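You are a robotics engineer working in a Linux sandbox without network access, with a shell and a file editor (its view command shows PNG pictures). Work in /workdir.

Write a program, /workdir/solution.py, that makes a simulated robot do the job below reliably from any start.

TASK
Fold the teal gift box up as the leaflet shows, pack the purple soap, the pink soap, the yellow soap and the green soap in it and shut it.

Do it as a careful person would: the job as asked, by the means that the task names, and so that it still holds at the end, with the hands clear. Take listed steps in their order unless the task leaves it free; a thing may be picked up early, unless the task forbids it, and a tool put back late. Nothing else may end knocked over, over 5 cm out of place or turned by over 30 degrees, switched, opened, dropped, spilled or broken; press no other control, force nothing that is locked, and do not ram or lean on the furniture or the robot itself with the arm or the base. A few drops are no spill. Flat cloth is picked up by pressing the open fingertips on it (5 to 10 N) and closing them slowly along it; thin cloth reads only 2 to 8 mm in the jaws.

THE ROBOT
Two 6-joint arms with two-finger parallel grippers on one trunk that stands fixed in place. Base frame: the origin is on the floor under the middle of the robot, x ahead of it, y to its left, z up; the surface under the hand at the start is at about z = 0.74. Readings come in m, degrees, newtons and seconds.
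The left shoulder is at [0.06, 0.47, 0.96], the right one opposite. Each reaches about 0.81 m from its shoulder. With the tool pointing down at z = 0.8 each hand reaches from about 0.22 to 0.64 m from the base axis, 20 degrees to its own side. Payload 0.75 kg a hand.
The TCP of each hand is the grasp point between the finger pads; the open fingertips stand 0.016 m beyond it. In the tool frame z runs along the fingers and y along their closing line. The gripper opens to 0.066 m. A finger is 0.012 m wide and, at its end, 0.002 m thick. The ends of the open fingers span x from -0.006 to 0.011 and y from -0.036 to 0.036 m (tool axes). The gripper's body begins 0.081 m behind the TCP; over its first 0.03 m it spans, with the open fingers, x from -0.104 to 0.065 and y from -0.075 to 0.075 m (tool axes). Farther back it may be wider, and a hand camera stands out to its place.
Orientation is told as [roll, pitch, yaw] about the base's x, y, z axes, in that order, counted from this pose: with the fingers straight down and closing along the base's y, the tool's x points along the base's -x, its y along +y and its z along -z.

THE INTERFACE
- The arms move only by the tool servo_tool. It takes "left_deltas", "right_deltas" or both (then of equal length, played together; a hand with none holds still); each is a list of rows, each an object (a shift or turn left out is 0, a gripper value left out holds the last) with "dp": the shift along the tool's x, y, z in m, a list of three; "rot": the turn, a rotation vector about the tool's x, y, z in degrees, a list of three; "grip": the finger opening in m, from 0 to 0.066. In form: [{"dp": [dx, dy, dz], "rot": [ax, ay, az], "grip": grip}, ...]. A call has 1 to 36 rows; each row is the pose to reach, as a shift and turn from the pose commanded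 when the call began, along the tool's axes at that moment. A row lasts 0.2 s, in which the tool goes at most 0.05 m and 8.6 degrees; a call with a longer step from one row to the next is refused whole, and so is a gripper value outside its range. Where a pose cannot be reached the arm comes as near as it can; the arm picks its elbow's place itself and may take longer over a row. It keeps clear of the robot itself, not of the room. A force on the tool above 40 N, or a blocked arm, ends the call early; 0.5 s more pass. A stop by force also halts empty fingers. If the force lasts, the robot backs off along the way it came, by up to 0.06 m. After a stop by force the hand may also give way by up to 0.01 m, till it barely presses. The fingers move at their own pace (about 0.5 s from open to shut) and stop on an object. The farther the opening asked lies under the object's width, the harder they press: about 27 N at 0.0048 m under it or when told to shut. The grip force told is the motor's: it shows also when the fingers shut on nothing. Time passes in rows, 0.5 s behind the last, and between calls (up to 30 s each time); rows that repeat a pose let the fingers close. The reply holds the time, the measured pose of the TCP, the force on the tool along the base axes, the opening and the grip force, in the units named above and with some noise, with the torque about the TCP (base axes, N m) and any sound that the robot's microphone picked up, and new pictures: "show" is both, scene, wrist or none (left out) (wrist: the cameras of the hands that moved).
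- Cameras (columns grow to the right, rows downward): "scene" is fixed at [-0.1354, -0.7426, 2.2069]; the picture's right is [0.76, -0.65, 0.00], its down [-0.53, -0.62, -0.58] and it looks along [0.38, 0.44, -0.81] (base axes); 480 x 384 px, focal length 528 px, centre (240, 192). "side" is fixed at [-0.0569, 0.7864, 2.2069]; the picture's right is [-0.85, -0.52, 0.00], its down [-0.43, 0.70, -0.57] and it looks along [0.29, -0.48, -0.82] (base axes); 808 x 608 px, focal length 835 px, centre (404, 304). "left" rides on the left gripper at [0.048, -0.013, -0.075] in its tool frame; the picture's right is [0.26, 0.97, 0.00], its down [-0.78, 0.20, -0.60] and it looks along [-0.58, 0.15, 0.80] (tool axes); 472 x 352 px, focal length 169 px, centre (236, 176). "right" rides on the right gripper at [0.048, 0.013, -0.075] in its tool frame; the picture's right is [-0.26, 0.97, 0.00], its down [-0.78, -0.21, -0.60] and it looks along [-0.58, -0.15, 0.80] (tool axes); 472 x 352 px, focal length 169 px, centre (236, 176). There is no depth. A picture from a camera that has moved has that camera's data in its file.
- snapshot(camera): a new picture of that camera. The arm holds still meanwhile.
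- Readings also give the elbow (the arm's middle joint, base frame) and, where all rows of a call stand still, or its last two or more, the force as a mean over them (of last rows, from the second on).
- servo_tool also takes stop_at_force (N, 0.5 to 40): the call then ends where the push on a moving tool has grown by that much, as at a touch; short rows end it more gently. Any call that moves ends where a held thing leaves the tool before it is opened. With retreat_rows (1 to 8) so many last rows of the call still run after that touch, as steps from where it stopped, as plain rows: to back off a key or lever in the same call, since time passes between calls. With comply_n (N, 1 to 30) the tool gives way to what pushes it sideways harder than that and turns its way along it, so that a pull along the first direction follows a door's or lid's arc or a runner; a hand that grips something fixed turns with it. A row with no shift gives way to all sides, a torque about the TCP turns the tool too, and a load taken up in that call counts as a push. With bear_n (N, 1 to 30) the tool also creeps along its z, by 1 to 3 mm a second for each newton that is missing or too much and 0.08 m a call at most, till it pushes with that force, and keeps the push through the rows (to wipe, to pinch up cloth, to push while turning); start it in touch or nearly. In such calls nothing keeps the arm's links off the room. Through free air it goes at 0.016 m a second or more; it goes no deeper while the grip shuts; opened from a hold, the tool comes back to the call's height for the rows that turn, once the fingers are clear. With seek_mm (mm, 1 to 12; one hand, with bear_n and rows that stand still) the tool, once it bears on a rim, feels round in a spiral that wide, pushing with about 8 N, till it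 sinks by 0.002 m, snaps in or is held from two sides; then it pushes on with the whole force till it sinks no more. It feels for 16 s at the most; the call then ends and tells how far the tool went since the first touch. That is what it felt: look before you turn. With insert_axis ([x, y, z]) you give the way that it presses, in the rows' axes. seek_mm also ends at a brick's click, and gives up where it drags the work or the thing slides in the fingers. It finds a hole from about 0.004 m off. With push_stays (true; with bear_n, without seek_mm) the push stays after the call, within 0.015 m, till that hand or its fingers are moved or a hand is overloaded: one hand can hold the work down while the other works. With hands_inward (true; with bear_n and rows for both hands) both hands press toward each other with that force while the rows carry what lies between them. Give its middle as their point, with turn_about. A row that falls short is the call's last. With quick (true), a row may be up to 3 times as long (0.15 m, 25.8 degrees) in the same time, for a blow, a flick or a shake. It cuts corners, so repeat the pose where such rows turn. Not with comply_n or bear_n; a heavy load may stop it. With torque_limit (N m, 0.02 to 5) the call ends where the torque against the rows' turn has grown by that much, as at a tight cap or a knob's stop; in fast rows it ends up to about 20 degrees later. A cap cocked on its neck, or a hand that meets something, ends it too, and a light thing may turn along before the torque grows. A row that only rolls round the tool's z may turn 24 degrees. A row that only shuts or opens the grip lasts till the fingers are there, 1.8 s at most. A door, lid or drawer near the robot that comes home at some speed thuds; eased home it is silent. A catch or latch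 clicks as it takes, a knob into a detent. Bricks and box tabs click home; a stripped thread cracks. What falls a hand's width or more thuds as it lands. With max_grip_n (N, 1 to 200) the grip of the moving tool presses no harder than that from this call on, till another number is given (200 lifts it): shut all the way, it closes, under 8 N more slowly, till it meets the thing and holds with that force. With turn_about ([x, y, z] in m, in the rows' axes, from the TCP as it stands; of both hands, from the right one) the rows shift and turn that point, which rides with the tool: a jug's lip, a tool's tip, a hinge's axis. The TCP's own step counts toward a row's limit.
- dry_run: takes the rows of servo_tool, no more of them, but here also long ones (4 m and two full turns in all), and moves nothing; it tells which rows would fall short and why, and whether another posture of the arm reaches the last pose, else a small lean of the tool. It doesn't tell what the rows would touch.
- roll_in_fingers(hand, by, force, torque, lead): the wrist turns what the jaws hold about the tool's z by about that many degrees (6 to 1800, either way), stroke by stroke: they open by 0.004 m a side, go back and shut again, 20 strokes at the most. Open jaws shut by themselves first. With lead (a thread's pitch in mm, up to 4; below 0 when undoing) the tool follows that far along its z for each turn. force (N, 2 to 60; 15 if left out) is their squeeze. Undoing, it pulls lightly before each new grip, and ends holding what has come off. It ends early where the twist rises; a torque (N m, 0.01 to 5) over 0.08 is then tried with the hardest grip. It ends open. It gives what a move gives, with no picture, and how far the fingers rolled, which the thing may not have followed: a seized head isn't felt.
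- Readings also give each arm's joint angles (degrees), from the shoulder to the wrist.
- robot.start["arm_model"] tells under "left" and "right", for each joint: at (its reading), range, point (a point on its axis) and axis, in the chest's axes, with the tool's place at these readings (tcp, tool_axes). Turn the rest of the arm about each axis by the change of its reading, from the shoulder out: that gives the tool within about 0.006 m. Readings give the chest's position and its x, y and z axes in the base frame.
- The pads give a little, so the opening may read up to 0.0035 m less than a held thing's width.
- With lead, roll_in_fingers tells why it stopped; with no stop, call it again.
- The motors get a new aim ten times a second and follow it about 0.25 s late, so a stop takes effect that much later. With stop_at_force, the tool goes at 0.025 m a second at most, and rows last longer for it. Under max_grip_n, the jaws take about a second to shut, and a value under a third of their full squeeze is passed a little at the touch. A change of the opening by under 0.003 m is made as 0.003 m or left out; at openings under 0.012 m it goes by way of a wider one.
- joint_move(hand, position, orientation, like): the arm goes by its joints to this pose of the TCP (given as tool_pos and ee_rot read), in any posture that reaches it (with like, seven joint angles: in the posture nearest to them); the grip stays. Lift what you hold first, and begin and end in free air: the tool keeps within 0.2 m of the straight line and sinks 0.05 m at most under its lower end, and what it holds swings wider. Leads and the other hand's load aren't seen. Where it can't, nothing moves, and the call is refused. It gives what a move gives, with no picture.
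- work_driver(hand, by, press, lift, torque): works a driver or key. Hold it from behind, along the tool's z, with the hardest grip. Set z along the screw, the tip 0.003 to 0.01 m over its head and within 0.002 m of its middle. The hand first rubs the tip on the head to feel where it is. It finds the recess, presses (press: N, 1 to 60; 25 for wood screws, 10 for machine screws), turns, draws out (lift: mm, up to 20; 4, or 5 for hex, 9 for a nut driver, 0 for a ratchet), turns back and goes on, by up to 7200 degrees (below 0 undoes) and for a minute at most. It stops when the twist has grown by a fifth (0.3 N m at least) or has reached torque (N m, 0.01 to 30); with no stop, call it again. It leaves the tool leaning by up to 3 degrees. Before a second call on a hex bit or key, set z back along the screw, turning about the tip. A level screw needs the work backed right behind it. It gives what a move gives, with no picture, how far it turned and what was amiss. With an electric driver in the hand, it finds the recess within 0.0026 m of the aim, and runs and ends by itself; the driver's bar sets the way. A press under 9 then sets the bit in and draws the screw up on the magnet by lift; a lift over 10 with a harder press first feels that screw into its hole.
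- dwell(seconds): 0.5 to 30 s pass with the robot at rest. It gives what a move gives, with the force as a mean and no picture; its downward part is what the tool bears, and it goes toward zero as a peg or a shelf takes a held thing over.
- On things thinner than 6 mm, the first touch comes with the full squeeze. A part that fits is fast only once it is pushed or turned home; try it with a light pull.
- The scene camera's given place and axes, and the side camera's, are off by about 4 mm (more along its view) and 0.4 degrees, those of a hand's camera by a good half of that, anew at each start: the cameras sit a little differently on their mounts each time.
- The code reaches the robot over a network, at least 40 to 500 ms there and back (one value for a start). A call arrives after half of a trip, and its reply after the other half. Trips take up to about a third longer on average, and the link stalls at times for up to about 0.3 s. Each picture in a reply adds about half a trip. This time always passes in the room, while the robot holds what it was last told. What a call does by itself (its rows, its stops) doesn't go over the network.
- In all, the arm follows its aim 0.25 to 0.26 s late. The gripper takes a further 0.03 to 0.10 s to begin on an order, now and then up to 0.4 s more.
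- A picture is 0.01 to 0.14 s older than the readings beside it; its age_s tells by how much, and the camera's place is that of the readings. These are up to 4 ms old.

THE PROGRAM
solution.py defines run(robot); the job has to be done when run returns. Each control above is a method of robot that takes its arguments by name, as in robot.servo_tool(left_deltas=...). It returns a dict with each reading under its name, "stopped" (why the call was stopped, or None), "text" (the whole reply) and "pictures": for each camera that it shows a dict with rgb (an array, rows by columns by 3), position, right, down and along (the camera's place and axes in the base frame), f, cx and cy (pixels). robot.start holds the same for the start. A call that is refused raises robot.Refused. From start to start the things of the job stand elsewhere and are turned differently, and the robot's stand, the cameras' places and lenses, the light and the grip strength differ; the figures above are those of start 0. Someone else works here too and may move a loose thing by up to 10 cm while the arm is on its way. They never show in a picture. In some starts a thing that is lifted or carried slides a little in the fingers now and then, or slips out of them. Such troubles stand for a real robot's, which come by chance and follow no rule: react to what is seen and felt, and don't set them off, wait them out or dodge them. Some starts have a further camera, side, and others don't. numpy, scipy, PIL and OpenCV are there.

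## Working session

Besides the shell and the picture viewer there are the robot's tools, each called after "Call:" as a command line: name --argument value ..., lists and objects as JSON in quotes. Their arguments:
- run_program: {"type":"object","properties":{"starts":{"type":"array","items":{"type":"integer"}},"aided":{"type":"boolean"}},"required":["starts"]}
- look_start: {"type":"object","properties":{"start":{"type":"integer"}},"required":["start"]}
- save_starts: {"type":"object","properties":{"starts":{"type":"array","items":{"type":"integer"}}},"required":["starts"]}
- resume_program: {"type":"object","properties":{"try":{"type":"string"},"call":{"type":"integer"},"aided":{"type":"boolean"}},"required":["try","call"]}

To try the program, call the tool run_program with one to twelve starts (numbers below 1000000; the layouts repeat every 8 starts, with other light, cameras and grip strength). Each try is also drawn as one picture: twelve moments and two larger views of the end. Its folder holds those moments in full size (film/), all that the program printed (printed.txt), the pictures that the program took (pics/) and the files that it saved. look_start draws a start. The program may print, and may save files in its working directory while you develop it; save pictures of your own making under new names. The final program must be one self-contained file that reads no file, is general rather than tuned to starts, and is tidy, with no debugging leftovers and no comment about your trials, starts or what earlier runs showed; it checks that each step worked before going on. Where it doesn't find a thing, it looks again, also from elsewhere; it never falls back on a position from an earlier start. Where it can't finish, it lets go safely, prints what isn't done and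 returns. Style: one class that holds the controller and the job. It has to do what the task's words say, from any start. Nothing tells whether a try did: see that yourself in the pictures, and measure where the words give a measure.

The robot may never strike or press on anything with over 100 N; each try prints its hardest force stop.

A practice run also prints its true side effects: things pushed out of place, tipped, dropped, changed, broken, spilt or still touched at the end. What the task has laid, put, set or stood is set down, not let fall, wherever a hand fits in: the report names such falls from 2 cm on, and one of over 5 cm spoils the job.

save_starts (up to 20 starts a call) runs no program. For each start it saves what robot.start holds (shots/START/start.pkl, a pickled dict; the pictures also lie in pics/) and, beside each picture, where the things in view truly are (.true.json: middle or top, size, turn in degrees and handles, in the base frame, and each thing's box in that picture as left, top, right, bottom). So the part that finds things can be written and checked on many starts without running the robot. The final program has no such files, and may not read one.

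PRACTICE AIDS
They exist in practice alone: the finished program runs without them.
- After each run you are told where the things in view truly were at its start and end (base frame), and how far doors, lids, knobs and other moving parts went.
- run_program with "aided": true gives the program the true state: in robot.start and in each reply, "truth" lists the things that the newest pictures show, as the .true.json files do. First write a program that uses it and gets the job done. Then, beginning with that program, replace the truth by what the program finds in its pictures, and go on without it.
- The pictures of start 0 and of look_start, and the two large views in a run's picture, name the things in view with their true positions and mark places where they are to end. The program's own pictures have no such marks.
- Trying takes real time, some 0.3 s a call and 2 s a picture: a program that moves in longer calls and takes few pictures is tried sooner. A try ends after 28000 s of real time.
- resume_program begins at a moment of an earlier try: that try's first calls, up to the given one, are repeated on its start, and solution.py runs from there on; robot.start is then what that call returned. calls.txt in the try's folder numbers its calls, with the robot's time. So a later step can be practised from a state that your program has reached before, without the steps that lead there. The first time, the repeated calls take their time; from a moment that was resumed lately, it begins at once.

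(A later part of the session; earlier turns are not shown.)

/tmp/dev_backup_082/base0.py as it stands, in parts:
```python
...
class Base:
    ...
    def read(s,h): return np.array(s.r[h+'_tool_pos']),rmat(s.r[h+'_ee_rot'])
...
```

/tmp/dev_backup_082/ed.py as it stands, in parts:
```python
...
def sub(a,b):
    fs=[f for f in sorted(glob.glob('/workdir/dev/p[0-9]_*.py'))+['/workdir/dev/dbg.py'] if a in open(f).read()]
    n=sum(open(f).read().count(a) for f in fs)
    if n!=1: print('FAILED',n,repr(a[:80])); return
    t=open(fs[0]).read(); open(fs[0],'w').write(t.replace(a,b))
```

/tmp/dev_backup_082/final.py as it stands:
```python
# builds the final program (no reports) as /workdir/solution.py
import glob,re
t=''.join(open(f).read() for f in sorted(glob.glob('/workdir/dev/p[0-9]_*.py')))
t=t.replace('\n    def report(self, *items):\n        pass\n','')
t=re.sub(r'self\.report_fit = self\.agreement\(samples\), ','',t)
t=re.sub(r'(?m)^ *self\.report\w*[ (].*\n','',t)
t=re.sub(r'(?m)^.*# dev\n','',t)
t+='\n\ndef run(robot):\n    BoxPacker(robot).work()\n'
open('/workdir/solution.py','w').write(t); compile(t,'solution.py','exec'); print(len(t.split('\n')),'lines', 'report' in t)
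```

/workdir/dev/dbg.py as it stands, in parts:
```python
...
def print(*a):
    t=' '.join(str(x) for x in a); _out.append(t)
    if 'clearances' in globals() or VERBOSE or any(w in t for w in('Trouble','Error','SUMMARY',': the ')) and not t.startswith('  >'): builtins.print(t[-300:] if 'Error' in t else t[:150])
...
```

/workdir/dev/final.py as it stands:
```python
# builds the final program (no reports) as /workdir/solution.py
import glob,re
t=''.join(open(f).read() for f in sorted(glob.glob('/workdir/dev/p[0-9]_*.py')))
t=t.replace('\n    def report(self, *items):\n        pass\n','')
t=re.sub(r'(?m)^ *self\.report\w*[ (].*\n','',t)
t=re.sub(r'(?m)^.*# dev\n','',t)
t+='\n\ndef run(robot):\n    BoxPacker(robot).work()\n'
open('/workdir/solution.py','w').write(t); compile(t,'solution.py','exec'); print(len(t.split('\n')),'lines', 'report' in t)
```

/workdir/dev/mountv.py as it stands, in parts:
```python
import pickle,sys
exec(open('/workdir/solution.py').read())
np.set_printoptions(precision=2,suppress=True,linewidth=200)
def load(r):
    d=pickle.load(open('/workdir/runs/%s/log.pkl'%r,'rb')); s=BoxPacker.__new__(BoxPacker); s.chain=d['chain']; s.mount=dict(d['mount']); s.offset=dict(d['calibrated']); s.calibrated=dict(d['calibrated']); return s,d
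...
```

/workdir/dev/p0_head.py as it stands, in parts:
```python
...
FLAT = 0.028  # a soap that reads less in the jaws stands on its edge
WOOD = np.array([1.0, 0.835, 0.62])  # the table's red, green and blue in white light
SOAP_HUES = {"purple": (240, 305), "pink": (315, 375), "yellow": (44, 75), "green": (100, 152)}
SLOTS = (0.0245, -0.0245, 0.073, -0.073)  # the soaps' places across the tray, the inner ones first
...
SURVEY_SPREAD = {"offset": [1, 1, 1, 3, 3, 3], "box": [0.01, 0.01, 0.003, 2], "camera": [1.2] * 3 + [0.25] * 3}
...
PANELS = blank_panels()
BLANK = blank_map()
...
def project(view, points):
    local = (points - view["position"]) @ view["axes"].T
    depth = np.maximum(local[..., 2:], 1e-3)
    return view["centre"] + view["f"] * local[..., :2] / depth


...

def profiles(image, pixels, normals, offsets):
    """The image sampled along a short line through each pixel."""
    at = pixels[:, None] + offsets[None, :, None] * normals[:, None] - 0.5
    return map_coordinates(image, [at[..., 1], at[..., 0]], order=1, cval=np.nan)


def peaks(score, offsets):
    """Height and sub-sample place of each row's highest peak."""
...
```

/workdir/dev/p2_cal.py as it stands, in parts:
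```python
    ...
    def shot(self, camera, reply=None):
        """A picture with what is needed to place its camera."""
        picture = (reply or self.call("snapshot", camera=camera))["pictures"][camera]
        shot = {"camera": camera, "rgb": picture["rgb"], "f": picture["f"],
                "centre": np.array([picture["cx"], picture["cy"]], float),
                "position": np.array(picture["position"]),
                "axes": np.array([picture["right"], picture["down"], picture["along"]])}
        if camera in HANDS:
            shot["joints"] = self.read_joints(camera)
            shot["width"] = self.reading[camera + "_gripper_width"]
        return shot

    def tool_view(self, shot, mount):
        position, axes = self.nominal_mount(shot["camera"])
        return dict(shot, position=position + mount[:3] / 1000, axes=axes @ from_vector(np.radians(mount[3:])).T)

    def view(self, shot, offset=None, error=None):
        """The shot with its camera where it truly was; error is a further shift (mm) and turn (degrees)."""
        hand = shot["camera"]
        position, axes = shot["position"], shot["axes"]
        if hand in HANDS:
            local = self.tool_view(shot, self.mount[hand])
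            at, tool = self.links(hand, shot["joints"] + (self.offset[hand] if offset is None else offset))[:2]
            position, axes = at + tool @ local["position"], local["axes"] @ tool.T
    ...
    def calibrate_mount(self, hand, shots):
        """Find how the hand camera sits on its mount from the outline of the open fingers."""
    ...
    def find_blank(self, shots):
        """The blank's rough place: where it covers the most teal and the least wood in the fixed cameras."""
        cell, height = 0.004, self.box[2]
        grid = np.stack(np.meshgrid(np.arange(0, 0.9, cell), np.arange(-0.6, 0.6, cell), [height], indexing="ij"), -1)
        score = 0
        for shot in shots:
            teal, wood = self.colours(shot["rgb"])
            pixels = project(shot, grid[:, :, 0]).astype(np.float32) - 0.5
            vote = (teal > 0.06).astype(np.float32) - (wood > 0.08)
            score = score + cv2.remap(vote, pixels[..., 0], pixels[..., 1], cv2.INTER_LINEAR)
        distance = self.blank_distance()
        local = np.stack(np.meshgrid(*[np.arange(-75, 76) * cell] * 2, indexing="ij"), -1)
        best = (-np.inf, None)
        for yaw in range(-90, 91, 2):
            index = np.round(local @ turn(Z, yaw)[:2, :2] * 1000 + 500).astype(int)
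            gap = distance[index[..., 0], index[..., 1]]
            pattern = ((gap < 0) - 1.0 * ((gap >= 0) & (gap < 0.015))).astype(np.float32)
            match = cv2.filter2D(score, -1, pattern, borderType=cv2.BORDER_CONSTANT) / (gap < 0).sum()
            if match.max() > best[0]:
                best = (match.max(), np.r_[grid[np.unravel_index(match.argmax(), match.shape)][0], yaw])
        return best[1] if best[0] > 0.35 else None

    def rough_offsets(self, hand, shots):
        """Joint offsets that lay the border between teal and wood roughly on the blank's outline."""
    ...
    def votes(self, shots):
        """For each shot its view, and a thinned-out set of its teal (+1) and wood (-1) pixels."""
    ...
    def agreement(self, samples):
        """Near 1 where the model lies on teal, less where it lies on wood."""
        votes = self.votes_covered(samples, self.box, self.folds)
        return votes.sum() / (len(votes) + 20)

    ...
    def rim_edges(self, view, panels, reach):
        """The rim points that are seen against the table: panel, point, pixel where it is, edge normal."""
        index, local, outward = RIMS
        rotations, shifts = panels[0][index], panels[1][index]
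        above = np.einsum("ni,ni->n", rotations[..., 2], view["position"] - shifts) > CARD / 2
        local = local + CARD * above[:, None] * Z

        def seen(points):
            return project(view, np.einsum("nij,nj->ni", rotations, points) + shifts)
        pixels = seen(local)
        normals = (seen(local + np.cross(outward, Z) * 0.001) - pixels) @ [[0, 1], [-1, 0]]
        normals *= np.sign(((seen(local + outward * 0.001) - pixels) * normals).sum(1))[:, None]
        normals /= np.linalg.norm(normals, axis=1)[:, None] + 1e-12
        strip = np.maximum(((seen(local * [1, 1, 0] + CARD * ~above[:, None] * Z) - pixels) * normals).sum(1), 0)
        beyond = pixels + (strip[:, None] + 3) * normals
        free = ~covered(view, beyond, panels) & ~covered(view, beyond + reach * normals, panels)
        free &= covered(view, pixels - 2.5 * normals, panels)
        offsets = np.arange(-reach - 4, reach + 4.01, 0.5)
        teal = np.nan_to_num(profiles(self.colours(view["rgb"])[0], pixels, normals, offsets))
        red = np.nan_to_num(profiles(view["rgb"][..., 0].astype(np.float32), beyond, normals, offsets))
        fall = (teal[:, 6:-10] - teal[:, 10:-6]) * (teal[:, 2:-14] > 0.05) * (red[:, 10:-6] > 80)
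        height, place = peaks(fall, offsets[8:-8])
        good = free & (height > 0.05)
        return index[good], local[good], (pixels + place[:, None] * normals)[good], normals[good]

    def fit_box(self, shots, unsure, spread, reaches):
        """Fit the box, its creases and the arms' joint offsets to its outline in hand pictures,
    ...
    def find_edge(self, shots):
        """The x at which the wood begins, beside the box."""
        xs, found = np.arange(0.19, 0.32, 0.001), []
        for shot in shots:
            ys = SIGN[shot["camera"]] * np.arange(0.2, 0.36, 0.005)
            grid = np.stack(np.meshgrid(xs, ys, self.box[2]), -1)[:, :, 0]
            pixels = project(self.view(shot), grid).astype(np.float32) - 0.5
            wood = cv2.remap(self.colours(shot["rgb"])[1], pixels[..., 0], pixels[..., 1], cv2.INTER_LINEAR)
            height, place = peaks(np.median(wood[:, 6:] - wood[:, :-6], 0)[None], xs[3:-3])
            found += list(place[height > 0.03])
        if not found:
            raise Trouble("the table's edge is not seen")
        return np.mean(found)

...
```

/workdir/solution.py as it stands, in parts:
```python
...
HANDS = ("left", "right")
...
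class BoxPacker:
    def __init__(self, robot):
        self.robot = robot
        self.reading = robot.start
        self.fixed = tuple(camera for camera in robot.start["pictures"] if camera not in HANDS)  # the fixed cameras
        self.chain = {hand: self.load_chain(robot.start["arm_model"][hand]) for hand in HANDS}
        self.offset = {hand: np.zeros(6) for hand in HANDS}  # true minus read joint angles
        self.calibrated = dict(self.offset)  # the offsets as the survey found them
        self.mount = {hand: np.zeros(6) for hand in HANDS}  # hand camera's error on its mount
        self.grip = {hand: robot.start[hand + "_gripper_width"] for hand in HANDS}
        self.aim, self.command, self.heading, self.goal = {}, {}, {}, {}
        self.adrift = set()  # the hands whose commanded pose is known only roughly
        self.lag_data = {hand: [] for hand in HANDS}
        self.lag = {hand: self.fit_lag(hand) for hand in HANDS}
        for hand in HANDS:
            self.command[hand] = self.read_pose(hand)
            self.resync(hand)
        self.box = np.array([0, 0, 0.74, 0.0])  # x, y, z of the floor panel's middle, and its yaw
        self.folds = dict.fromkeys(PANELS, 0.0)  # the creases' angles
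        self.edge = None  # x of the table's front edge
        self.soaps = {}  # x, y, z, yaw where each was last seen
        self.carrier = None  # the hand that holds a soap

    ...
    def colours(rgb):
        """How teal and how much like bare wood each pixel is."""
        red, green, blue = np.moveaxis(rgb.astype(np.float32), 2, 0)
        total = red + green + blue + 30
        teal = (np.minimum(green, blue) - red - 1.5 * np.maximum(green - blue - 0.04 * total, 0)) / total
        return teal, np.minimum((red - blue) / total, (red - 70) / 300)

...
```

Call:
save_starts --starts '[1020,1021,1022,1023,1024,1025,1026,1027,1028,1029,1030,1031,1032,1033,1034,1035,1036,1037,1038,1039]'

```text
shots/1020: start.pkl, pics/000_scene.true.json, pics/000_right.true.json, pics/000_left.true.json, pics/000_side.true.json
shots/1021: start.pkl, pics/000_scene.true.json, pics/000_right.true.json, pics/000_left.true.json, pics/000_side.true.json
shots/1022: start.pkl, pics/000_scene.true.json, pics/000_right.true.json, pics/000_left.true.json, pics/000_side.true.json
shots/1023: start.pkl, pics/000_scene.true.json, pics/000_right.true.json, pics/000_left.true.json, pics/000_side.true.json
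shots/1024: start.pkl, pics/000_scene.true.json, pics/000_right.true.json, pics/000_left.true.json, pics/000_side.true.json
shots/1025: start.pkl, pics/000_scene.true.json, pics/000_right.true.json, pics/000_left.true.json, pics/000_side.true.json
shots/1026: start.pkl, pics/000_scene.true.json, pics/000_right.true.json, pics/000_left.true.json, pics/000_side.true.json
shots/1027: start.pkl, pics/000_scene.true.json, pics/000_right.true.json, pics/000_left.true.json, pics/000_side.true.json
shots/1028: start.pkl, pics/000_scene.true.json, pics/000_right.true.json, pics/000_left.true.json, pics/000_side.true.json
shots/1029: start.pkl, pics/000_scene.true.json, pics/000_right.true.json, pics/000_left.true.json, pics/000_side.true.json
shots/1030: start.pkl, pics/000_scene.true.json, pics/000_right.true.json, pics/000_left.true.json, pics/000_side.true.json
shots/1031: start.pkl, pics/000_scene.true.json, pics/000_right.true.json, pics/000_left.true.json, pics/000_side.true.json
shots/1032: start.pkl, pics/000_scene.true.json, pics/000_right.true.json, pics/000_left.true.json, pics/000_side.true.json
shots/1033: start.pkl, pics/000_scene.true.json, pics/000_right.true.json, pics/000_left.true.json, pics/000_side.true.json
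shots/1034: start.pkl, pics/000_scene.true.json, pics/000_right.true.json, pics/000_left.true.json, pics/000_side.true.json
shots/1035: start.pkl, pics/000_scene.true.json, pics/000_right.true.json, pics/000_left.true.json, pics/000_side.true.json
shots/1036: start.pkl, pics/000_scene.true.json, pics/000_right.true.json, pics/000_left.true.json, pics/000_side.true.json
shots/1037: start.pkl, pics/000_scene.true.json, pics/000_right.true.json, pics/000_left.true.json, pics/000_side.true.json
shots/1038: start.pkl, pics/000_scene.true.json, pics/000_right.true.json, pics/000_left.true.json, pics/000_side.true.json
shots/1039: start.pkl, pics/000_scene.true.json, pics/000_right.true.json, pics/000_left.true.json, pics/000_side.true.json
```

Call:
save_starts --starts '[1040,1041,1042,1043,1044,1045,1046,1047,1048,1049,1050,1051,1052,1053,1054,1055,1056,1057,1058,1059]'

```text
shots/1040: start.pkl, pics/000_scene.true.json, pics/000_right.true.json, pics/000_left.true.json, pics/000_side.true.json
shots/1041: start.pkl, pics/000_scene.true.json, pics/000_right.true.json, pics/000_left.true.json, pics/000_side.true.json
shots/1042: start.pkl, pics/000_scene.true.json, pics/000_right.true.json, pics/000_left.true.json, pics/000_side.true.json
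shots/1043: start.pkl, pics/000_scene.true.json, pics/000_right.true.json, pics/000_left.true.json, pics/000_side.true.json
shots/1044: start.pkl, pics/000_scene.true.json, pics/000_right.true.json, pics/000_left.true.json, pics/000_side.true.json
shots/1045: start.pkl, pics/000_scene.true.json, pics/000_right.true.json, pics/000_left.true.json, pics/000_side.true.json
shots/1046: start.pkl, pics/000_scene.true.json, pics/000_right.true.json, pics/000_left.true.json, pics/000_side.true.json
shots/1047: start.pkl, pics/000_scene.true.json, pics/000_right.true.json, pics/000_left.true.json, pics/000_side.true.json
shots/1048: start.pkl, pics/000_scene.true.json, pics/000_right.true.json, pics/000_left.true.json, pics/000_side.true.json
shots/1049: start.pkl, pics/000_scene.true.json, pics/000_right.true.json, pics/000_left.true.json, pics/000_side.true.json
shots/1050: start.pkl, pics/000_scene.true.json, pics/000_right.true.json, pics/000_left.true.json, pics/000_side.true.json
shots/1051: start.pkl, pics/000_scene.true.json, pics/000_right.true.json, pics/000_left.true.json, pics/000_side.true.json
shots/1052: start.pkl, pics/000_scene.true.json, pics/000_right.true.json, pics/000_left.true.json, pics/000_side.true.json
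shots/1053: start.pkl, pics/000_scene.true.json, pics/000_right.true.json, pics/000_left.true.json, pics/000_side.true.json
shots/1054: start.pkl, pics/000_scene.true.json, pics/000_right.true.json, pics/000_left.true.json, pics/000_side.true.json
shots/1055: start.pkl, pics/000_scene.true.json, pics/000_right.true.json, pics/000_left.true.json, pics/000_side.true.json
shots/1056: start.pkl, pics/000_scene.true.json, pics/000_right.true.json, pics/000_left.true.json, pics/000_side.true.json
shots/1057: start.pkl, pics/000_scene.true.json, pics/000_right.true.json, pics/000_left.true.json, pics/000_side.true.json
shots/1058: start.pkl, pics/000_scene.true.json, pics/000_right.true.json, pics/000_left.true.json, pics/000_side.true.json
shots/1059: start.pkl, pics/000_scene.true.json, pics/000_right.true.json, pics/000_left.true.json, pics/000_side.true.json
```

Call:
save_starts --starts '[1060,1061,1062,1063,1064,1065,1066,1067,1068,1069,1070,1071,1072,1073,1074,1075,1076,1077,1078,1079]'

```text
shots/1060: start.pkl, pics/000_scene.true.json, pics/000_right.true.json, pics/000_left.true.json, pics/000_side.true.json
shots/1061: start.pkl, pics/000_scene.true.json, pics/000_right.true.json, pics/000_left.true.json, pics/000_side.true.json
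shots/1062: start.pkl, pics/000_scene.true.json, pics/000_right.true.json, pics/000_left.true.json, pics/000_side.true.json
shots/1063: start.pkl, pics/000_scene.true.json, pics/000_right.true.json, pics/000_left.true.json, pics/000_side.true.json
shots/1064: start.pkl, pics/000_scene.true.json, pics/000_right.true.json, pics/000_left.true.json, pics/000_side.true.json
shots/1065: start.pkl, pics/000_scene.true.json, pics/000_right.true.json, pics/000_left.true.json, pics/000_side.true.json
shots/1066: start.pkl, pics/000_scene.true.json, pics/000_right.true.json, pics/000_left.true.json, pics/000_side.true.json
shots/1067: start.pkl, pics/000_scene.true.json, pics/000_right.true.json, pics/000_left.true.json, pics/000_side.true.json
shots/1068: start.pkl, pics/000_scene.true.json, pics/000_right.true.json, pics/000_left.true.json, pics/000_side.true.json
shots/1069: start.pkl, pics/000_scene.true.json, pics/000_right.true.json, pics/000_left.true.json, pics/000_side.true.json
shots/1070: start.pkl, pics/000_scene.true.json, pics/000_right.true.json, pics/000_left.true.json, pics/000_side.true.json
shots/1071: start.pkl, pics/000_scene.true.json, pics/000_right.true.json, pics/000_left.true.json, pics/000_side.true.json
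shots/1072: start.pkl, pics/000_scene.true.json, pics/000_right.true.json, pics/000_left.true.json, pics/000_side.true.json
shots/1073: start.pkl, pics/000_scene.true.json, pics/000_right.true.json, pics/000_left.true.json, pics/000_side.true.json
shots/1074: start.pkl, pics/000_scene.true.json, pics/000_right.true.json, pics/000_left.true.json, pics/000_side.true.json
shots/1075: start.pkl, pics/000_scene.true.json, pics/000_right.true.json, pics/000_left.true.json, pics/000_side.true.json
shots/1076: start.pkl, pics/000_scene.true.json, pics/000_right.true.json, pics/000_left.true.json, pics/000_side.true.json
shots/1077: start.pkl, pics/000_scene.true.json, pics/000_right.true.json, pics/000_left.true.json, pics/000_side.true.json
shots/1078: start.pkl, pics/000_scene.true.json, pics/000_right.true.json, pics/000_left.true.json, pics/000_side.true.json
shots/1079: start.pkl, pics/000_scene.true.json, pics/000_right.true.json, pics/000_left.true.json, pics/000_side.true.json
```

```bash
cd /workdir; cat > dev/expo.py <<'E'
import glob,re
exec(open('/workdir/solution.py').read())
fs={}
for f in sorted(glob.glob('/workdir/runs/0[789]*/pics/000_left.png')): 
    k=int(re.search(r'start(\d+)',f).group(1))
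    if 'resum' not in f and k not in fs: fs[k]=f
for f in glob.glob('/workdir/shots/*/pics/000_left.png'): fs[int(f.split('/')[3])]=f
R=[]
for k,f in sorted(fs.items()):
    for h in HANDS:
        im=cv2.imread(f.replace('left',h))[...,::-1]; t,w=BoxPacker.colours(im); W=np.median(im[w>.08],0); T=np.median(im[t>.06],0)
        g=im.astype(np.float32).mean(2); patch=g[300:345,5:50]; noise=(patch-cv2.blur(patch,(3,3))).std()
        R.append((k,h[0],W,T,np.median(patch),noise))
def show(r): print(r[0],r[1],'wood',r[2].astype(int),'teal',r[3].astype(int),'finger',int(r[4]),'noise %.1f'%r[5])
print(len(R),'pct green',np.percentile([r[2][1] for r in R],[0,2,5,10,25,50,75,90,95,98,100]))
for key,name in((lambda r:r[2][1],'bright'),(lambda r:r[3][1]/r[3][2],'teal g/b'),(lambda r:r[2][2]/r[2][1],'wood b/g'),(lambda r:r[2][0]/r[2][1],'wood r/g'),(lambda r:r[5],'noise')):
    S=sorted(R,key=key); print(name); n=7 if name=='bright' else 3; [show(r) for r in S[:n]+S[-n:]]
[show(r) for r in R if r[0] in(42,44,39)]
E
python3 dev/expo.py
```

```text
254 pct green [110.   122.   132.65 137.   142.25 156.   169.   181.7  187.   195.88
 221.  ]
bright
31 r wood [135 110  81] teal [49 89 87] finger 24 noise 2.3
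1059 r wood [143 113  81] teal [53 92 89] finger 24 noise 3.0
1073 r wood [148 118  87] teal [56 98 97] finger 27 noise 1.0
1018 r wood [149 121  91] teal [ 57 100 101] finger 29 noise 1.6
1051 r wood [147 121  87] teal [52 91 84] finger 48 noise 1.5
1070 r wood [154 122  89] teal [ 60 102  98] finger 30 noise 2.6
1075 r wood [151 122  91] teal [56 99 99] finger 34 noise 1.2
1019 r wood [235 194 149] teal [ 91 158 159] finger 52 noise 4.3
1057 l wood [230 196 151] teal [ 90 162 162] finger 55 noise 5.4
1036 l wood [231 200 152] teal [ 94 172 172] finger 52 noise 1.3
20 r wood [237 202 152] teal [ 94 167 165] finger 51 noise 8.8
1002 r wood [241 206 155] teal [ 97 172 172] finger 53 noise 2.0
10 l wood [245 207 156] teal [104 182 179] finger 64 noise 4.7
42 r wood [254 221 170] teal [109 193 197] finger 59 noise 1.1
teal g/b
1039 r wood [196 174 143] teal [ 82 154 167] finger 46 noise 2.3
1008 l wood [205 193 152] teal [ 89 174 185] finger 54 noise 3.1
1040 r wood [208 179 144] teal [ 82 147 156] finger 45 noise 1.1
44 r wood [218 178 125] teal [ 88 148 135] finger 45 noise 2.4
40 r wood [220 166 114] teal [ 85 130 116] finger 61 noise 3.7
1060 r wood [189 159 124] teal [-9223372036854775808 -9223372036854775808 -9223372036854775808] finger 42 noise 1.2
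wood b/g
40 r wood [220 166 114] teal [ 85 130 116] finger 61 noise 3.7
1051 l wood [212 173 120] teal [ 81 138 126] finger 45 noise 1.6
1003 l wood [184 151 105] teal [ 72 122 112] finger 43 noise 9.4
1040 l wood [208 183 146] teal [ 86 156 164] finger 47 noise 1.2
1040 r wood [208 179 144] teal [ 82 147 156] finger 45 noise 1.1
1039 r wood [196 174 143] teal [ 82 154 167] finger 46 noise 2.3
wood r/g
1008 l wood [205 193 152] teal [ 89 174 185] finger 54 noise 3.1
1010 l wood [199 186 140] teal [ 82 158 159] finger 59 noise 2.6
12 l wood [193 177 140] teal [ 79 154 162] finger 52 noise 9.1
25 r wood [187 146 102] teal [ 70 115 105] finger 34 noise 1.6
1067 l wood [187 145 104] teal [ 73 120 112] finger 42 noise 1.0
40 r wood [220 166 114] teal [ 85 130 116] finger 61 noise 3.7
noise
30 l wood [186 151 111] teal [ 74 128 125] finger 44 noise 0.6
8 l wood [178 147 111] teal [ 71 125 123] finger 43 noise 0.6
1015 l wood [218 187 141] teal [ 90 160 160] finger 56 noise 0.7
20 r wood [237 202 152] teal [ 94 167 165] finger 51 noise 8.8
12 l wood [193 177 140] teal [ 79 154 162] finger 52 noise 9.1
1003 l wood [184 151 105] teal [ 72 122 112] finger 43 noise 9.4
39 l wood [214 178 131] teal [ 85 149 146] finger 51 noise 1.2
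39 r wood [167 136  98] teal [ 63 110 106] finger 35 noise 1.7
42 l wood [183 152 116] teal [ 71 128 129] finger 45 noise 3.1
42 r wood [254 221 170] teal [109 193 197] finger 59 noise 1.1
44 l wood [211 179 131] teal [ 86 149 141] finger 53 noise 1.5
44 r wood [218 178 125] teal [ 88 148 135] finger 45 noise 2.4
numpy/_core/fromnumeric.py:3860: RuntimeWarning: Mean of empty slice.
  return _methods._mean(a, axis=axis, dtype=dtype,
numpy/_core/_methods.py:136: RuntimeWarning: invalid value encountered in divide
  ret = um.true_divide(
/workdir/dev/expo.py:14: RuntimeWarning: invalid value encountered in cast
  def show(r): print(r[0],r[1],'wood',r[2].astype(int),'teal',r[3].astype(int),'finger',int(r[4]),'noise %.1f'%r[5])
```

```bash
cd /workdir; python3 - <<'E'
import cv2,numpy as np
L=['shots/1060/pics/000_right.png','runs/096_start42/pics/000_right.png','runs/096_start40/pics/000_right.png','shots/1059/pics/000_right.png','shots/1008/pics/000_left.png','shots/1003/pics/000_left.png']
I=[cv2.imread(f) for f in L]; cv2.imwrite('/tmp/v.png',np.vstack([np.hstack(I[:3]),np.hstack(I[3:])]))
E
cat dev/soapchk.py; cat dev/pairs.py; grep -c "ins:clear_table" runs/09[07]*/out.txt
```

```text
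import sys; a=sys.argv; sys.argv=['x']; __name__='lg'; exec(open('/workdir/dev/sec.py').read())
P=pickle.load(open('/tmp/pairs.pkl','rb')); s=Dev.__new__(Dev); s.view=lambda v:v; s.soaps={}; E=[]
for p in P:
    s.box,s.folds=p['box'],p['folds']
    if (s.folds['back']>20 and abs(s.box[3])<20)!=(a[1]=='pack'): continue
    for n,tp in p['T'].items():
        tin=s.in_tray(tp); f=BoxPacker.find_soap(s,n,p['views'],CARD*(a[1]=='pack')); tag='%s %d %s %.2f'%(p['run'],p['n'],n,s.report_soap)
        if tin and a[1]=='pack':
            if not f: builtins.print(tag,'MISSED'); continue
            e=(s.soaps[n]-tp)*[1000,1000,0,1]; e[3]=(e[3]+90)%180-90; E.append([*e[[0,1,3]],s.report_soap*100])
            if np.any(np.abs(e)>[8,7,1,15]): builtins.print(tag,e.round(),s.in_box_frame(tp).round(3))
        elif f and not tin and (s.in_tray(s.soaps[n]) or s.in_the_way(n,.02)): builtins.print(tag,'FALSE',s.soaps[n].round(3),tp.round(3))
if E: E=np.array(E); builtins.print(len(E),'rms',np.sqrt((E**2).mean(0)).round(1),'max',np.abs(E).max(0).round(),'min share',E[:,3].min())
# collects the over_box picture pairs of logged runs into /tmp/pairs.pkl
import sys; a=sys.argv; sys.argv=['x']; __name__='lg'; exec(open('/workdir/dev/sec.py').read())
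P=[]
for run in a[1:]:
    s=load(run); S=s.shots; logs={l['n']:l for l in s.log}; td=s.tdelta
    for A,B in zip(S,S[1:]):
        if not(A['camera']=='left' and B['camera']=='right' and B['n']==A['n']+1 and B['n']+1 in logs): continue
        nx=logs[B['n']+1]; s.box=nx['box'].copy(); s.folds=dict(nx['folds']); s.offset=dict(nx['offset']); s.grip={h:OPEN for h in HANDS}
        if B['n']<25 or any(np.linalg.norm(s.links(x['camera'],x['joints'])[0]-s.over_box(x['camera'])[0])>.035 for x in (A,B)): continue
        T={n:np.r_[np.array(t['centre'][:2])+td[:2],s.box[2],(t['yaw']+180)%180-90] for n in SOAP_HUES for t in [B['truth'].get(n+' soap')] if t}
        P.append(dict(run=run,n=B['n'],views=[{k:v for k,v in s.view(x).items() if k in('rgb','f','centre','position','axes','camera')} for x in (A,B)],box=s.box,folds=s.folds,T=T))
pickle.dump(P,open('/tmp/pairs.pkl','wb')); print(len(P))
runs/090_start34/out.txt:0
runs/090_start37/out.txt:0
runs/097_start39/out.txt:5
runs/097_start42/out.txt:11
runs/097_start44/out.txt:1
```

View /tmp/v.png

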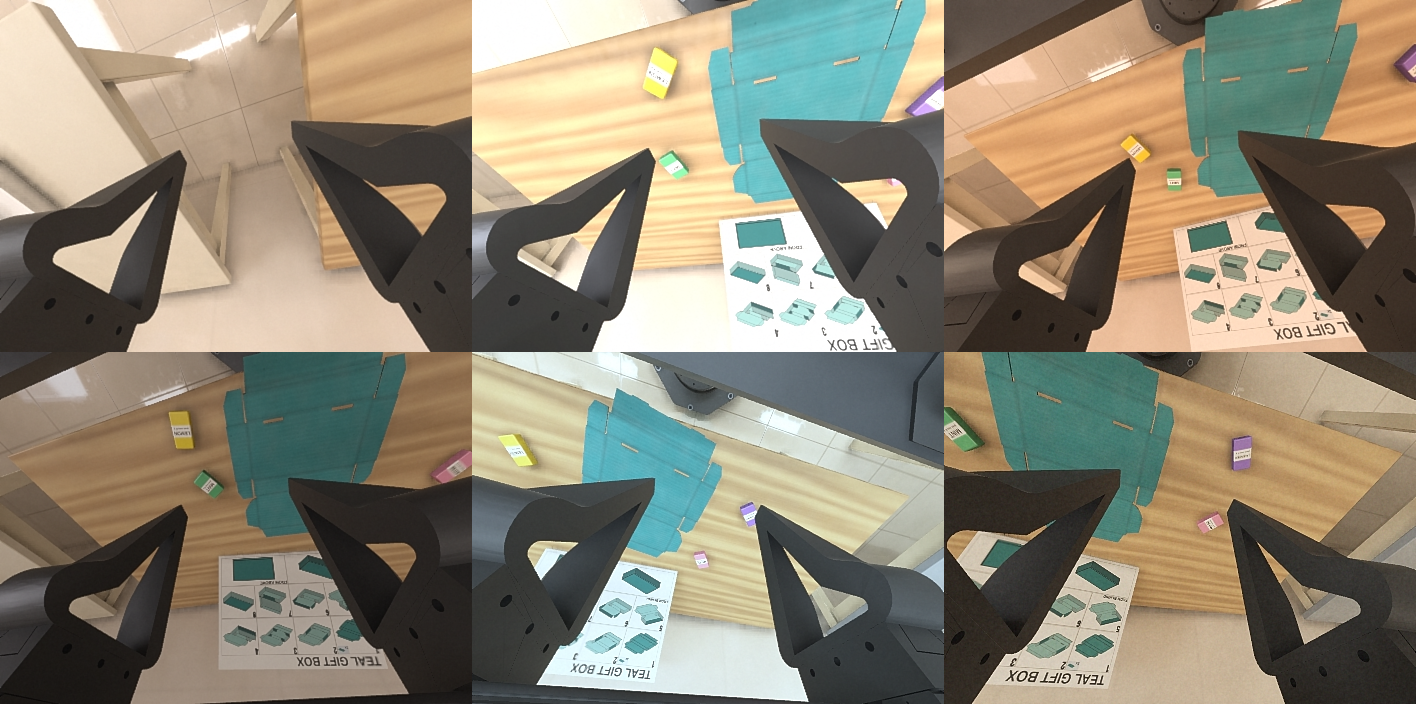

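```bash
cd /workdir/dev; cp p2_cal.py old/p2_096.py; cp p0_head.py old/p0_096.py; python3 - <<'E'
from ed import sub
sub('''WOOD = np.array([1.0, 0.835, 0.62])  # the table's red, green and blue in white light
''','''WOOD = np.array([190, 159, 118])  # the table's red, green and blue, to which all pictures are balanced
''')
sub('''def profiles(image''','''def from_above(view, xs, ys, height):
    """The picture's colours on a level grid, with a row for each x."""
    grid = np.stack(np.meshgrid(xs, ys, height, indexing="ij"), -1)[:, :, 0]
    pixels = project(view, grid).astype(np.float32) - 0.5
    return cv2.remap(view["rgb"], pixels[..., 0], pixels[..., 1], cv2.INTER_LINEAR)


def profiles(image''')
sub('''        self.grip = {hand: robot.start''','''        self.gain = {}  # each camera's white balance
        self.grip = {hand: robot.start''')
sub('''            shot["width"] = self.reading[camera + "_gripper_width"]
        return shot
''','''            shot["width"] = self.reading[camera + "_gripper_width"]
        return self.balanced(shot)

    def balanced(self, shot):
        """The shot without its camera's brightness and colour cast, as its first view of the table shows them."""
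        camera = shot["camera"]
        if camera not in self.gain:
            table = from_above(shot, np.arange(0.3, 0.6, 0.005), np.arange(-0.45, 0.45, 0.005), self.box[2])
            wood = table[self.colours(table)[1] > 0.05]
            if len(wood) > 500:
                self.gain[camera] = WOOD / np.median(wood, 0)
        gain = self.gain.get(camera, 1)
        return dict(shot, rgb=np.float32(shot["rgb"] * gain), clipped=shot["rgb"][..., 0] > 250)
''')
sub('''        cell, height = 0.004, self.box[2]
        grid = np.stack(np.meshgrid(np.arange(0, 0.9, cell), np.arange(-0.6, 0.6, cell), [height], indexing="ij"), -1)
        score = 0
        for shot in shots:
            teal, wood = self.colours(shot["rgb"])
            pixels = project(shot, grid[:, :, 0]).astype(np.float32) - 0.5
            vote = (teal > 0.06).astype(np.float32) - (wood > 0.08)
            score = score + cv2.remap(vote, pixels[..., 0], pixels[..., 1], cv2.INTER_LINEAR)
''','''        cell, score = 0.004, 0
        xs, ys = np.arange(0, 0.9, cell), np.arange(-0.6, 0.6, cell)
        for shot in shots:
            teal, wood = self.colours(from_above(shot, xs, ys, self.box[2]))
            score = score + (teal > 0.06).astype(np.float32) - (wood > 0.08)
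''')
sub('''                best = (match.max(), np.r_[grid[np.unravel_index(match.argmax(), match.shape)][0], yaw])
''','''                row, column = np.unravel_index(match.argmax(), match.shape)
                best = (match.max(), np.array([xs[row], ys[column], self.box[2], yaw]))
''')
sub('''            grid = np.stack(np.meshgrid(xs, ys, self.box[2]), -1)[:, :, 0]
            pixels = project(self.view(shot), grid).astype(np.float32) - 0.5
            wood = cv2.remap(self.colours(shot["rgb"])[1], pixels[..., 0], pixels[..., 1], cv2.INTER_LINEAR)
            height, place = peaks(np.median(wood[:, 6:] - wood[:, :-6], 0)[None], xs[3:-3])
''','''            wood = self.colours(from_above(self.view(shot), xs, ys, self.box[2]))[1]
            height, place = peaks(np.median(wood[6:] - wood[:-6], 1)[None], xs[3:-3])
''')
sub('''red = np.nan_to_num(profiles(view["rgb"][..., 0].astype(np.float32), beyond, normals, offsets))''','''red = np.nan_to_num(profiles(view["rgb"][..., 0], beyond, normals, offsets))''')
E
cd ..; cat > dev/survchk.py <<'E'
# offline survey on logged pictures: survchk.py FILE GAINSPEC
import pickle,sys,glob,os
from multiprocessing import Pool
os.environ['OMP_NUM_THREADS']='1'
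exec(open(sys.argv[1]).read()); cv2.setNumThreads(1)
np.set_printoptions(precision=1,suppress=True,linewidth=220,sign=' ')
G={'id':(1,1,1),'bright':None,'dark':None,'warm':(1.08,1,.92),'cool':(.92,1,1.08),'green':(.95,1.05,.95)}
def data(r):
    c='/tmp/surv_%s.pkl'%r
    if not os.path.exists(c):
        d=pickle.load(open('/workdir/runs/%s/log.pkl'%r,'rb')); pickle.dump(dict(chain=d['chain'],shots=[x for x in d['shots'] if x['n']<=14],cal=d['calibrated'],mount=d['mount']),open(c,'wb'))
    return pickle.load(open(c,'rb'))
def one(r):
    d=data(r); s=BoxPacker.__new__(BoxPacker); s.chain=d['chain']; s.mount={h:np.zeros(6) for h in HANDS}; s.offset={h:np.zeros(6) for h in HANDS}; s.calibrated=dict(s.offset); s.gain={}
    s.box=np.array([0,0,.74,0.]); s.folds=dict.fromkeys(PANELS,0.); S=[]; g={}
    for x in d['shots']:
        c=x['camera']
        if c not in g:
            w=np.median(x['rgb'][BoxPacker.colours(x['rgb'])[1]>.08],0)[1]; k=sys.argv[2]; g[c]=np.array(G[k] or [{'bright':225,'dark':105}[k]/w]*3)
        x=dict(x,rgb=np.uint8(np.clip(x['rgb']*g[c],0,255))); S.append(s.balanced(x) if hasattr(s,'balanced') else x)
    fx=[x for x in S if x['camera'] not in HANDS]; hs=[x for x in S if x['camera'] in HANDS]; beside,shots=hs[:2],hs[2:14]
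    s.box=s.find_blank(fx)
    if s.box is None: return r,None
    for h in HANDS:
        own=[x for x in shots if x['camera']==h]; s.calibrate_mount(h,own); s.rough_offsets(h,own)
    s.fit_box(shots,(),SURVEY_SPREAD,(10,6,3,2))
    try: e=s.find_edge(beside)
    except Trouble: e=0
    return r,dict(off=np.r_[s.offset['left'],s.offset['right']],box=s.box,mount=np.r_[s.mount['left'],s.mount['right']],edge=e,agree=min(s.agreement([v]) for v in s.votes(shots)),q=getattr(s,'report_mount',0),gain=s.gain)
if __name__=='__main__':
    runs=[f.split('/')[-2] for p in('080','082','086','090','097') for f in sorted(glob.glob('/workdir/runs/%s_*/log.pkl'%p))]; runs.sort(key=lambda r:int(r.split('start')[1])%8)
    with Pool(2) as p: R=p.map(one,runs,1)
    pickle.dump(R,open('/tmp/sv_%s_%s.pkl'%(os.path.basename(sys.argv[1])[:-3],sys.argv[2]),'wb')); D=[]
    for r,o in R:
        if o is None: print(r,'NO BLANK'); continue
        same=[b for a,b in R if b and int(a.split('start')[1])%8==int(r.split('start')[1])%8]; v=lambda b:np.r_[b['off'],(b['box'][:3])*1000,b['edge']*1000]
        dv=v(o)-np.median([v(b) for b in same],0); D.append(dv)
        if len(sys.argv)>3 or np.abs(dv[:12]).max()>.4 or o['agree']<.9: print(r,'a%.2f'%o['agree'],dv,o['mount'][[2,8]],o['q'])
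    print('rms',np.sqrt(np.mean(np.square(D),0)).round(2).tolist())
E
python3 dev/final.py; cp solution.py /tmp/new.py; time python3 dev/survchk.py dev/final_096.py id;  python3 dev/survchk.py /tmp/new.py id
```

```text
1585 lines False
097_start42 a0.88 [-0.   0.1  0.   0.1 -0.  -0.2 -0.  -0.5  0.4  0.2 -0.  -0.7 -0.5  0.  -1.5 -0.3] [-0.7  3.2] 0
rms [0.04, 0.08, 0.08, 0.04, 0.03, 0.07, 0.05, 0.12, 0.1, 0.08, 0.03, 0.17, 0.33, 0.4, 0.43, 0.31]
rms [0.05, 0.06, 0.07, 0.04, 0.04, 0.04, 0.04, 0.07, 0.06, 0.05, 0.02, 0.07, 0.3, 0.35, 0.21, 0.36]
real	0m23.900s
user	0m43.686s
sys	0m2.019s
```

```bash
cd /workdir; for k in bright dark warm cool green; do echo == $k; python3 dev/survchk.py dev/final_096.py $k | tail -1;  python3 dev/survchk.py /tmp/new.py $k; done; python3 - <<'E'
import pickle,numpy as np
np.set_printoptions(precision=2,suppress=True,linewidth=220,sign=' ')
L=lambda n:dict(pickle.load(open('/tmp/sv_%s.pkl'%n,'rb')))
A=L('new_id'); v=lambda b:np.r_[b['off'][[1,2,5,7,8,11]],b['box'][2]*1000,b['edge']*1000,b['mount'][[2,8]]]
for n in('final_096_id','new_bright','new_dark','new_warm','new_cool','new_green'):
    B=L(n); D=np.array([v(B[r])-v(A[r]) for r in A if B[r]]); print(n,len(D),'mean',D.mean(0),'max',np.abs(D).max(0))
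E
```

```text
== bright
rms [0.06, 0.12, 0.12, 0.05, 0.04, 0.06, 0.06, 0.15, 0.11, 0.09, 0.04, 0.25, 0.48, 0.55, 0.78, 0.37]
080_start16 a0.89 [ 0.   0.  -0.   0.1  0.  -0.  -0.  -0.   0.  -0.   0.   0.   0.1 -0.9  0.2  0.2] [ 0.2 -0.3] 0
097_start39 a0.90 [-0.1 -0.2  0.1  0.1  0.  -0.1  0.  -0.1 -0.   0.2 -0.  -0.1  0.   1.3  0.3  0. ] [-3.1 -0.5] 0
rms [0.05, 0.09, 0.09, 0.05, 0.05, 0.05, 0.05, 0.07, 0.05, 0.07, 0.02, 0.07, 0.4, 0.45, 0.28, 0.38]
== dark
rms [0.05, 0.08, 0.07, 0.04, 0.03, 0.05, 0.04, 0.07, 0.07, 0.04, 0.02, 0.07, 0.29, 0.43, 0.29, 0.33]
rms [0.05, 0.06, 0.06, 0.04, 0.04, 0.04, 0.04, 0.07, 0.06, 0.04, 0.02, 0.07, 0.31, 0.35, 0.19, 0.34]
== warm
rms [0.07, 0.13, 0.1, 0.04, 0.04, 0.06, 0.05, 0.15, 0.12, 0.07, 0.03, 0.11, 0.34, 0.59, 0.59, 0.42]
097_start42 a0.83 [-0.1 -0.1  0.1  0.   0.  -0.1  0.   0.1 -0.1 -0.  -0.   0.1  0.   0.4 -0.1 -0. ] [-0.7 -1.7] 0
rms [0.05, 0.06, 0.06, 0.04, 0.04, 0.04, 0.04, 0.07, 0.06, 0.05, 0.02, 0.07, 0.3, 0.32, 0.2, 0.36]
== cool
rms [0.05, 0.08, 0.07, 0.04, 0.04, 0.05, 0.05, 0.14, 0.13, 0.07, 0.03, 0.16, 0.29, 0.41, 0.45, 0.3]
rms [0.04, 0.06, 0.07, 0.04, 0.04, 0.04, 0.04, 0.06, 0.06, 0.04, 0.02, 0.07, 0.31, 0.35, 0.21, 0.37]
== green
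rms [0.05, 0.09, 0.07, 0.04, 0.04, 0.06, 0.05, 0.14, 0.13, 0.06, 0.03, 0.12, 0.36, 0.45, 0.52, 0.32]
rms [0.05, 0.06, 0.06, 0.04, 0.04, 0.04, 0.04, 0.07, 0.07, 0.05, 0.02, 0.07, 0.3, 0.37, 0.21, 0.31]
final_096_id 22 mean [ 0.01  0.01 -0.01 -0.02  0.01 -0.04 -0.07  0.07 -0.    0.23] max [ 0.21  0.07  0.19  0.67  0.52  0.88  1.47  0.75  0.02  4.97]
new_bright 22 mean [-0.04 -0.   -0.03 -0.07  0.04 -0.04  0.26  0.03  0.03  0.02] max [ 0.17  0.11  0.15  0.2   0.16  0.16  0.93  0.92  0.17  0.09]
new_dark 22 mean [ 0.   -0.   -0.   -0.    0.   -0.    0.01  0.04  0.    0.  ] max [ 0.02  0.02  0.02  0.01  0.03  0.02  0.08  0.28  0.01  0.01]
new_warm 22 mean [-0.01  0.   -0.   -0.01  0.   -0.    0.04  0.07 -0.    0.  ] max [ 0.03  0.03  0.03  0.08  0.07  0.03  0.35  0.25  0.01  0.02]
new_cool 22 mean [ 0.    0.   -0.    0.   -0.    0.   -0.01 -0.06 -0.    0.  ] max [ 0.02  0.02  0.01  0.03  0.02  0.03  0.12  0.81  0.01  0.  ]
new_green 22 mean [-0.    0.   -0.    0.   -0.   -0.    0.   -0.04 -0.    0.  ] max [ 0.02  0.03  0.01  0.02  0.04  0.03  0.06  0.8   0.01  0.01]
```

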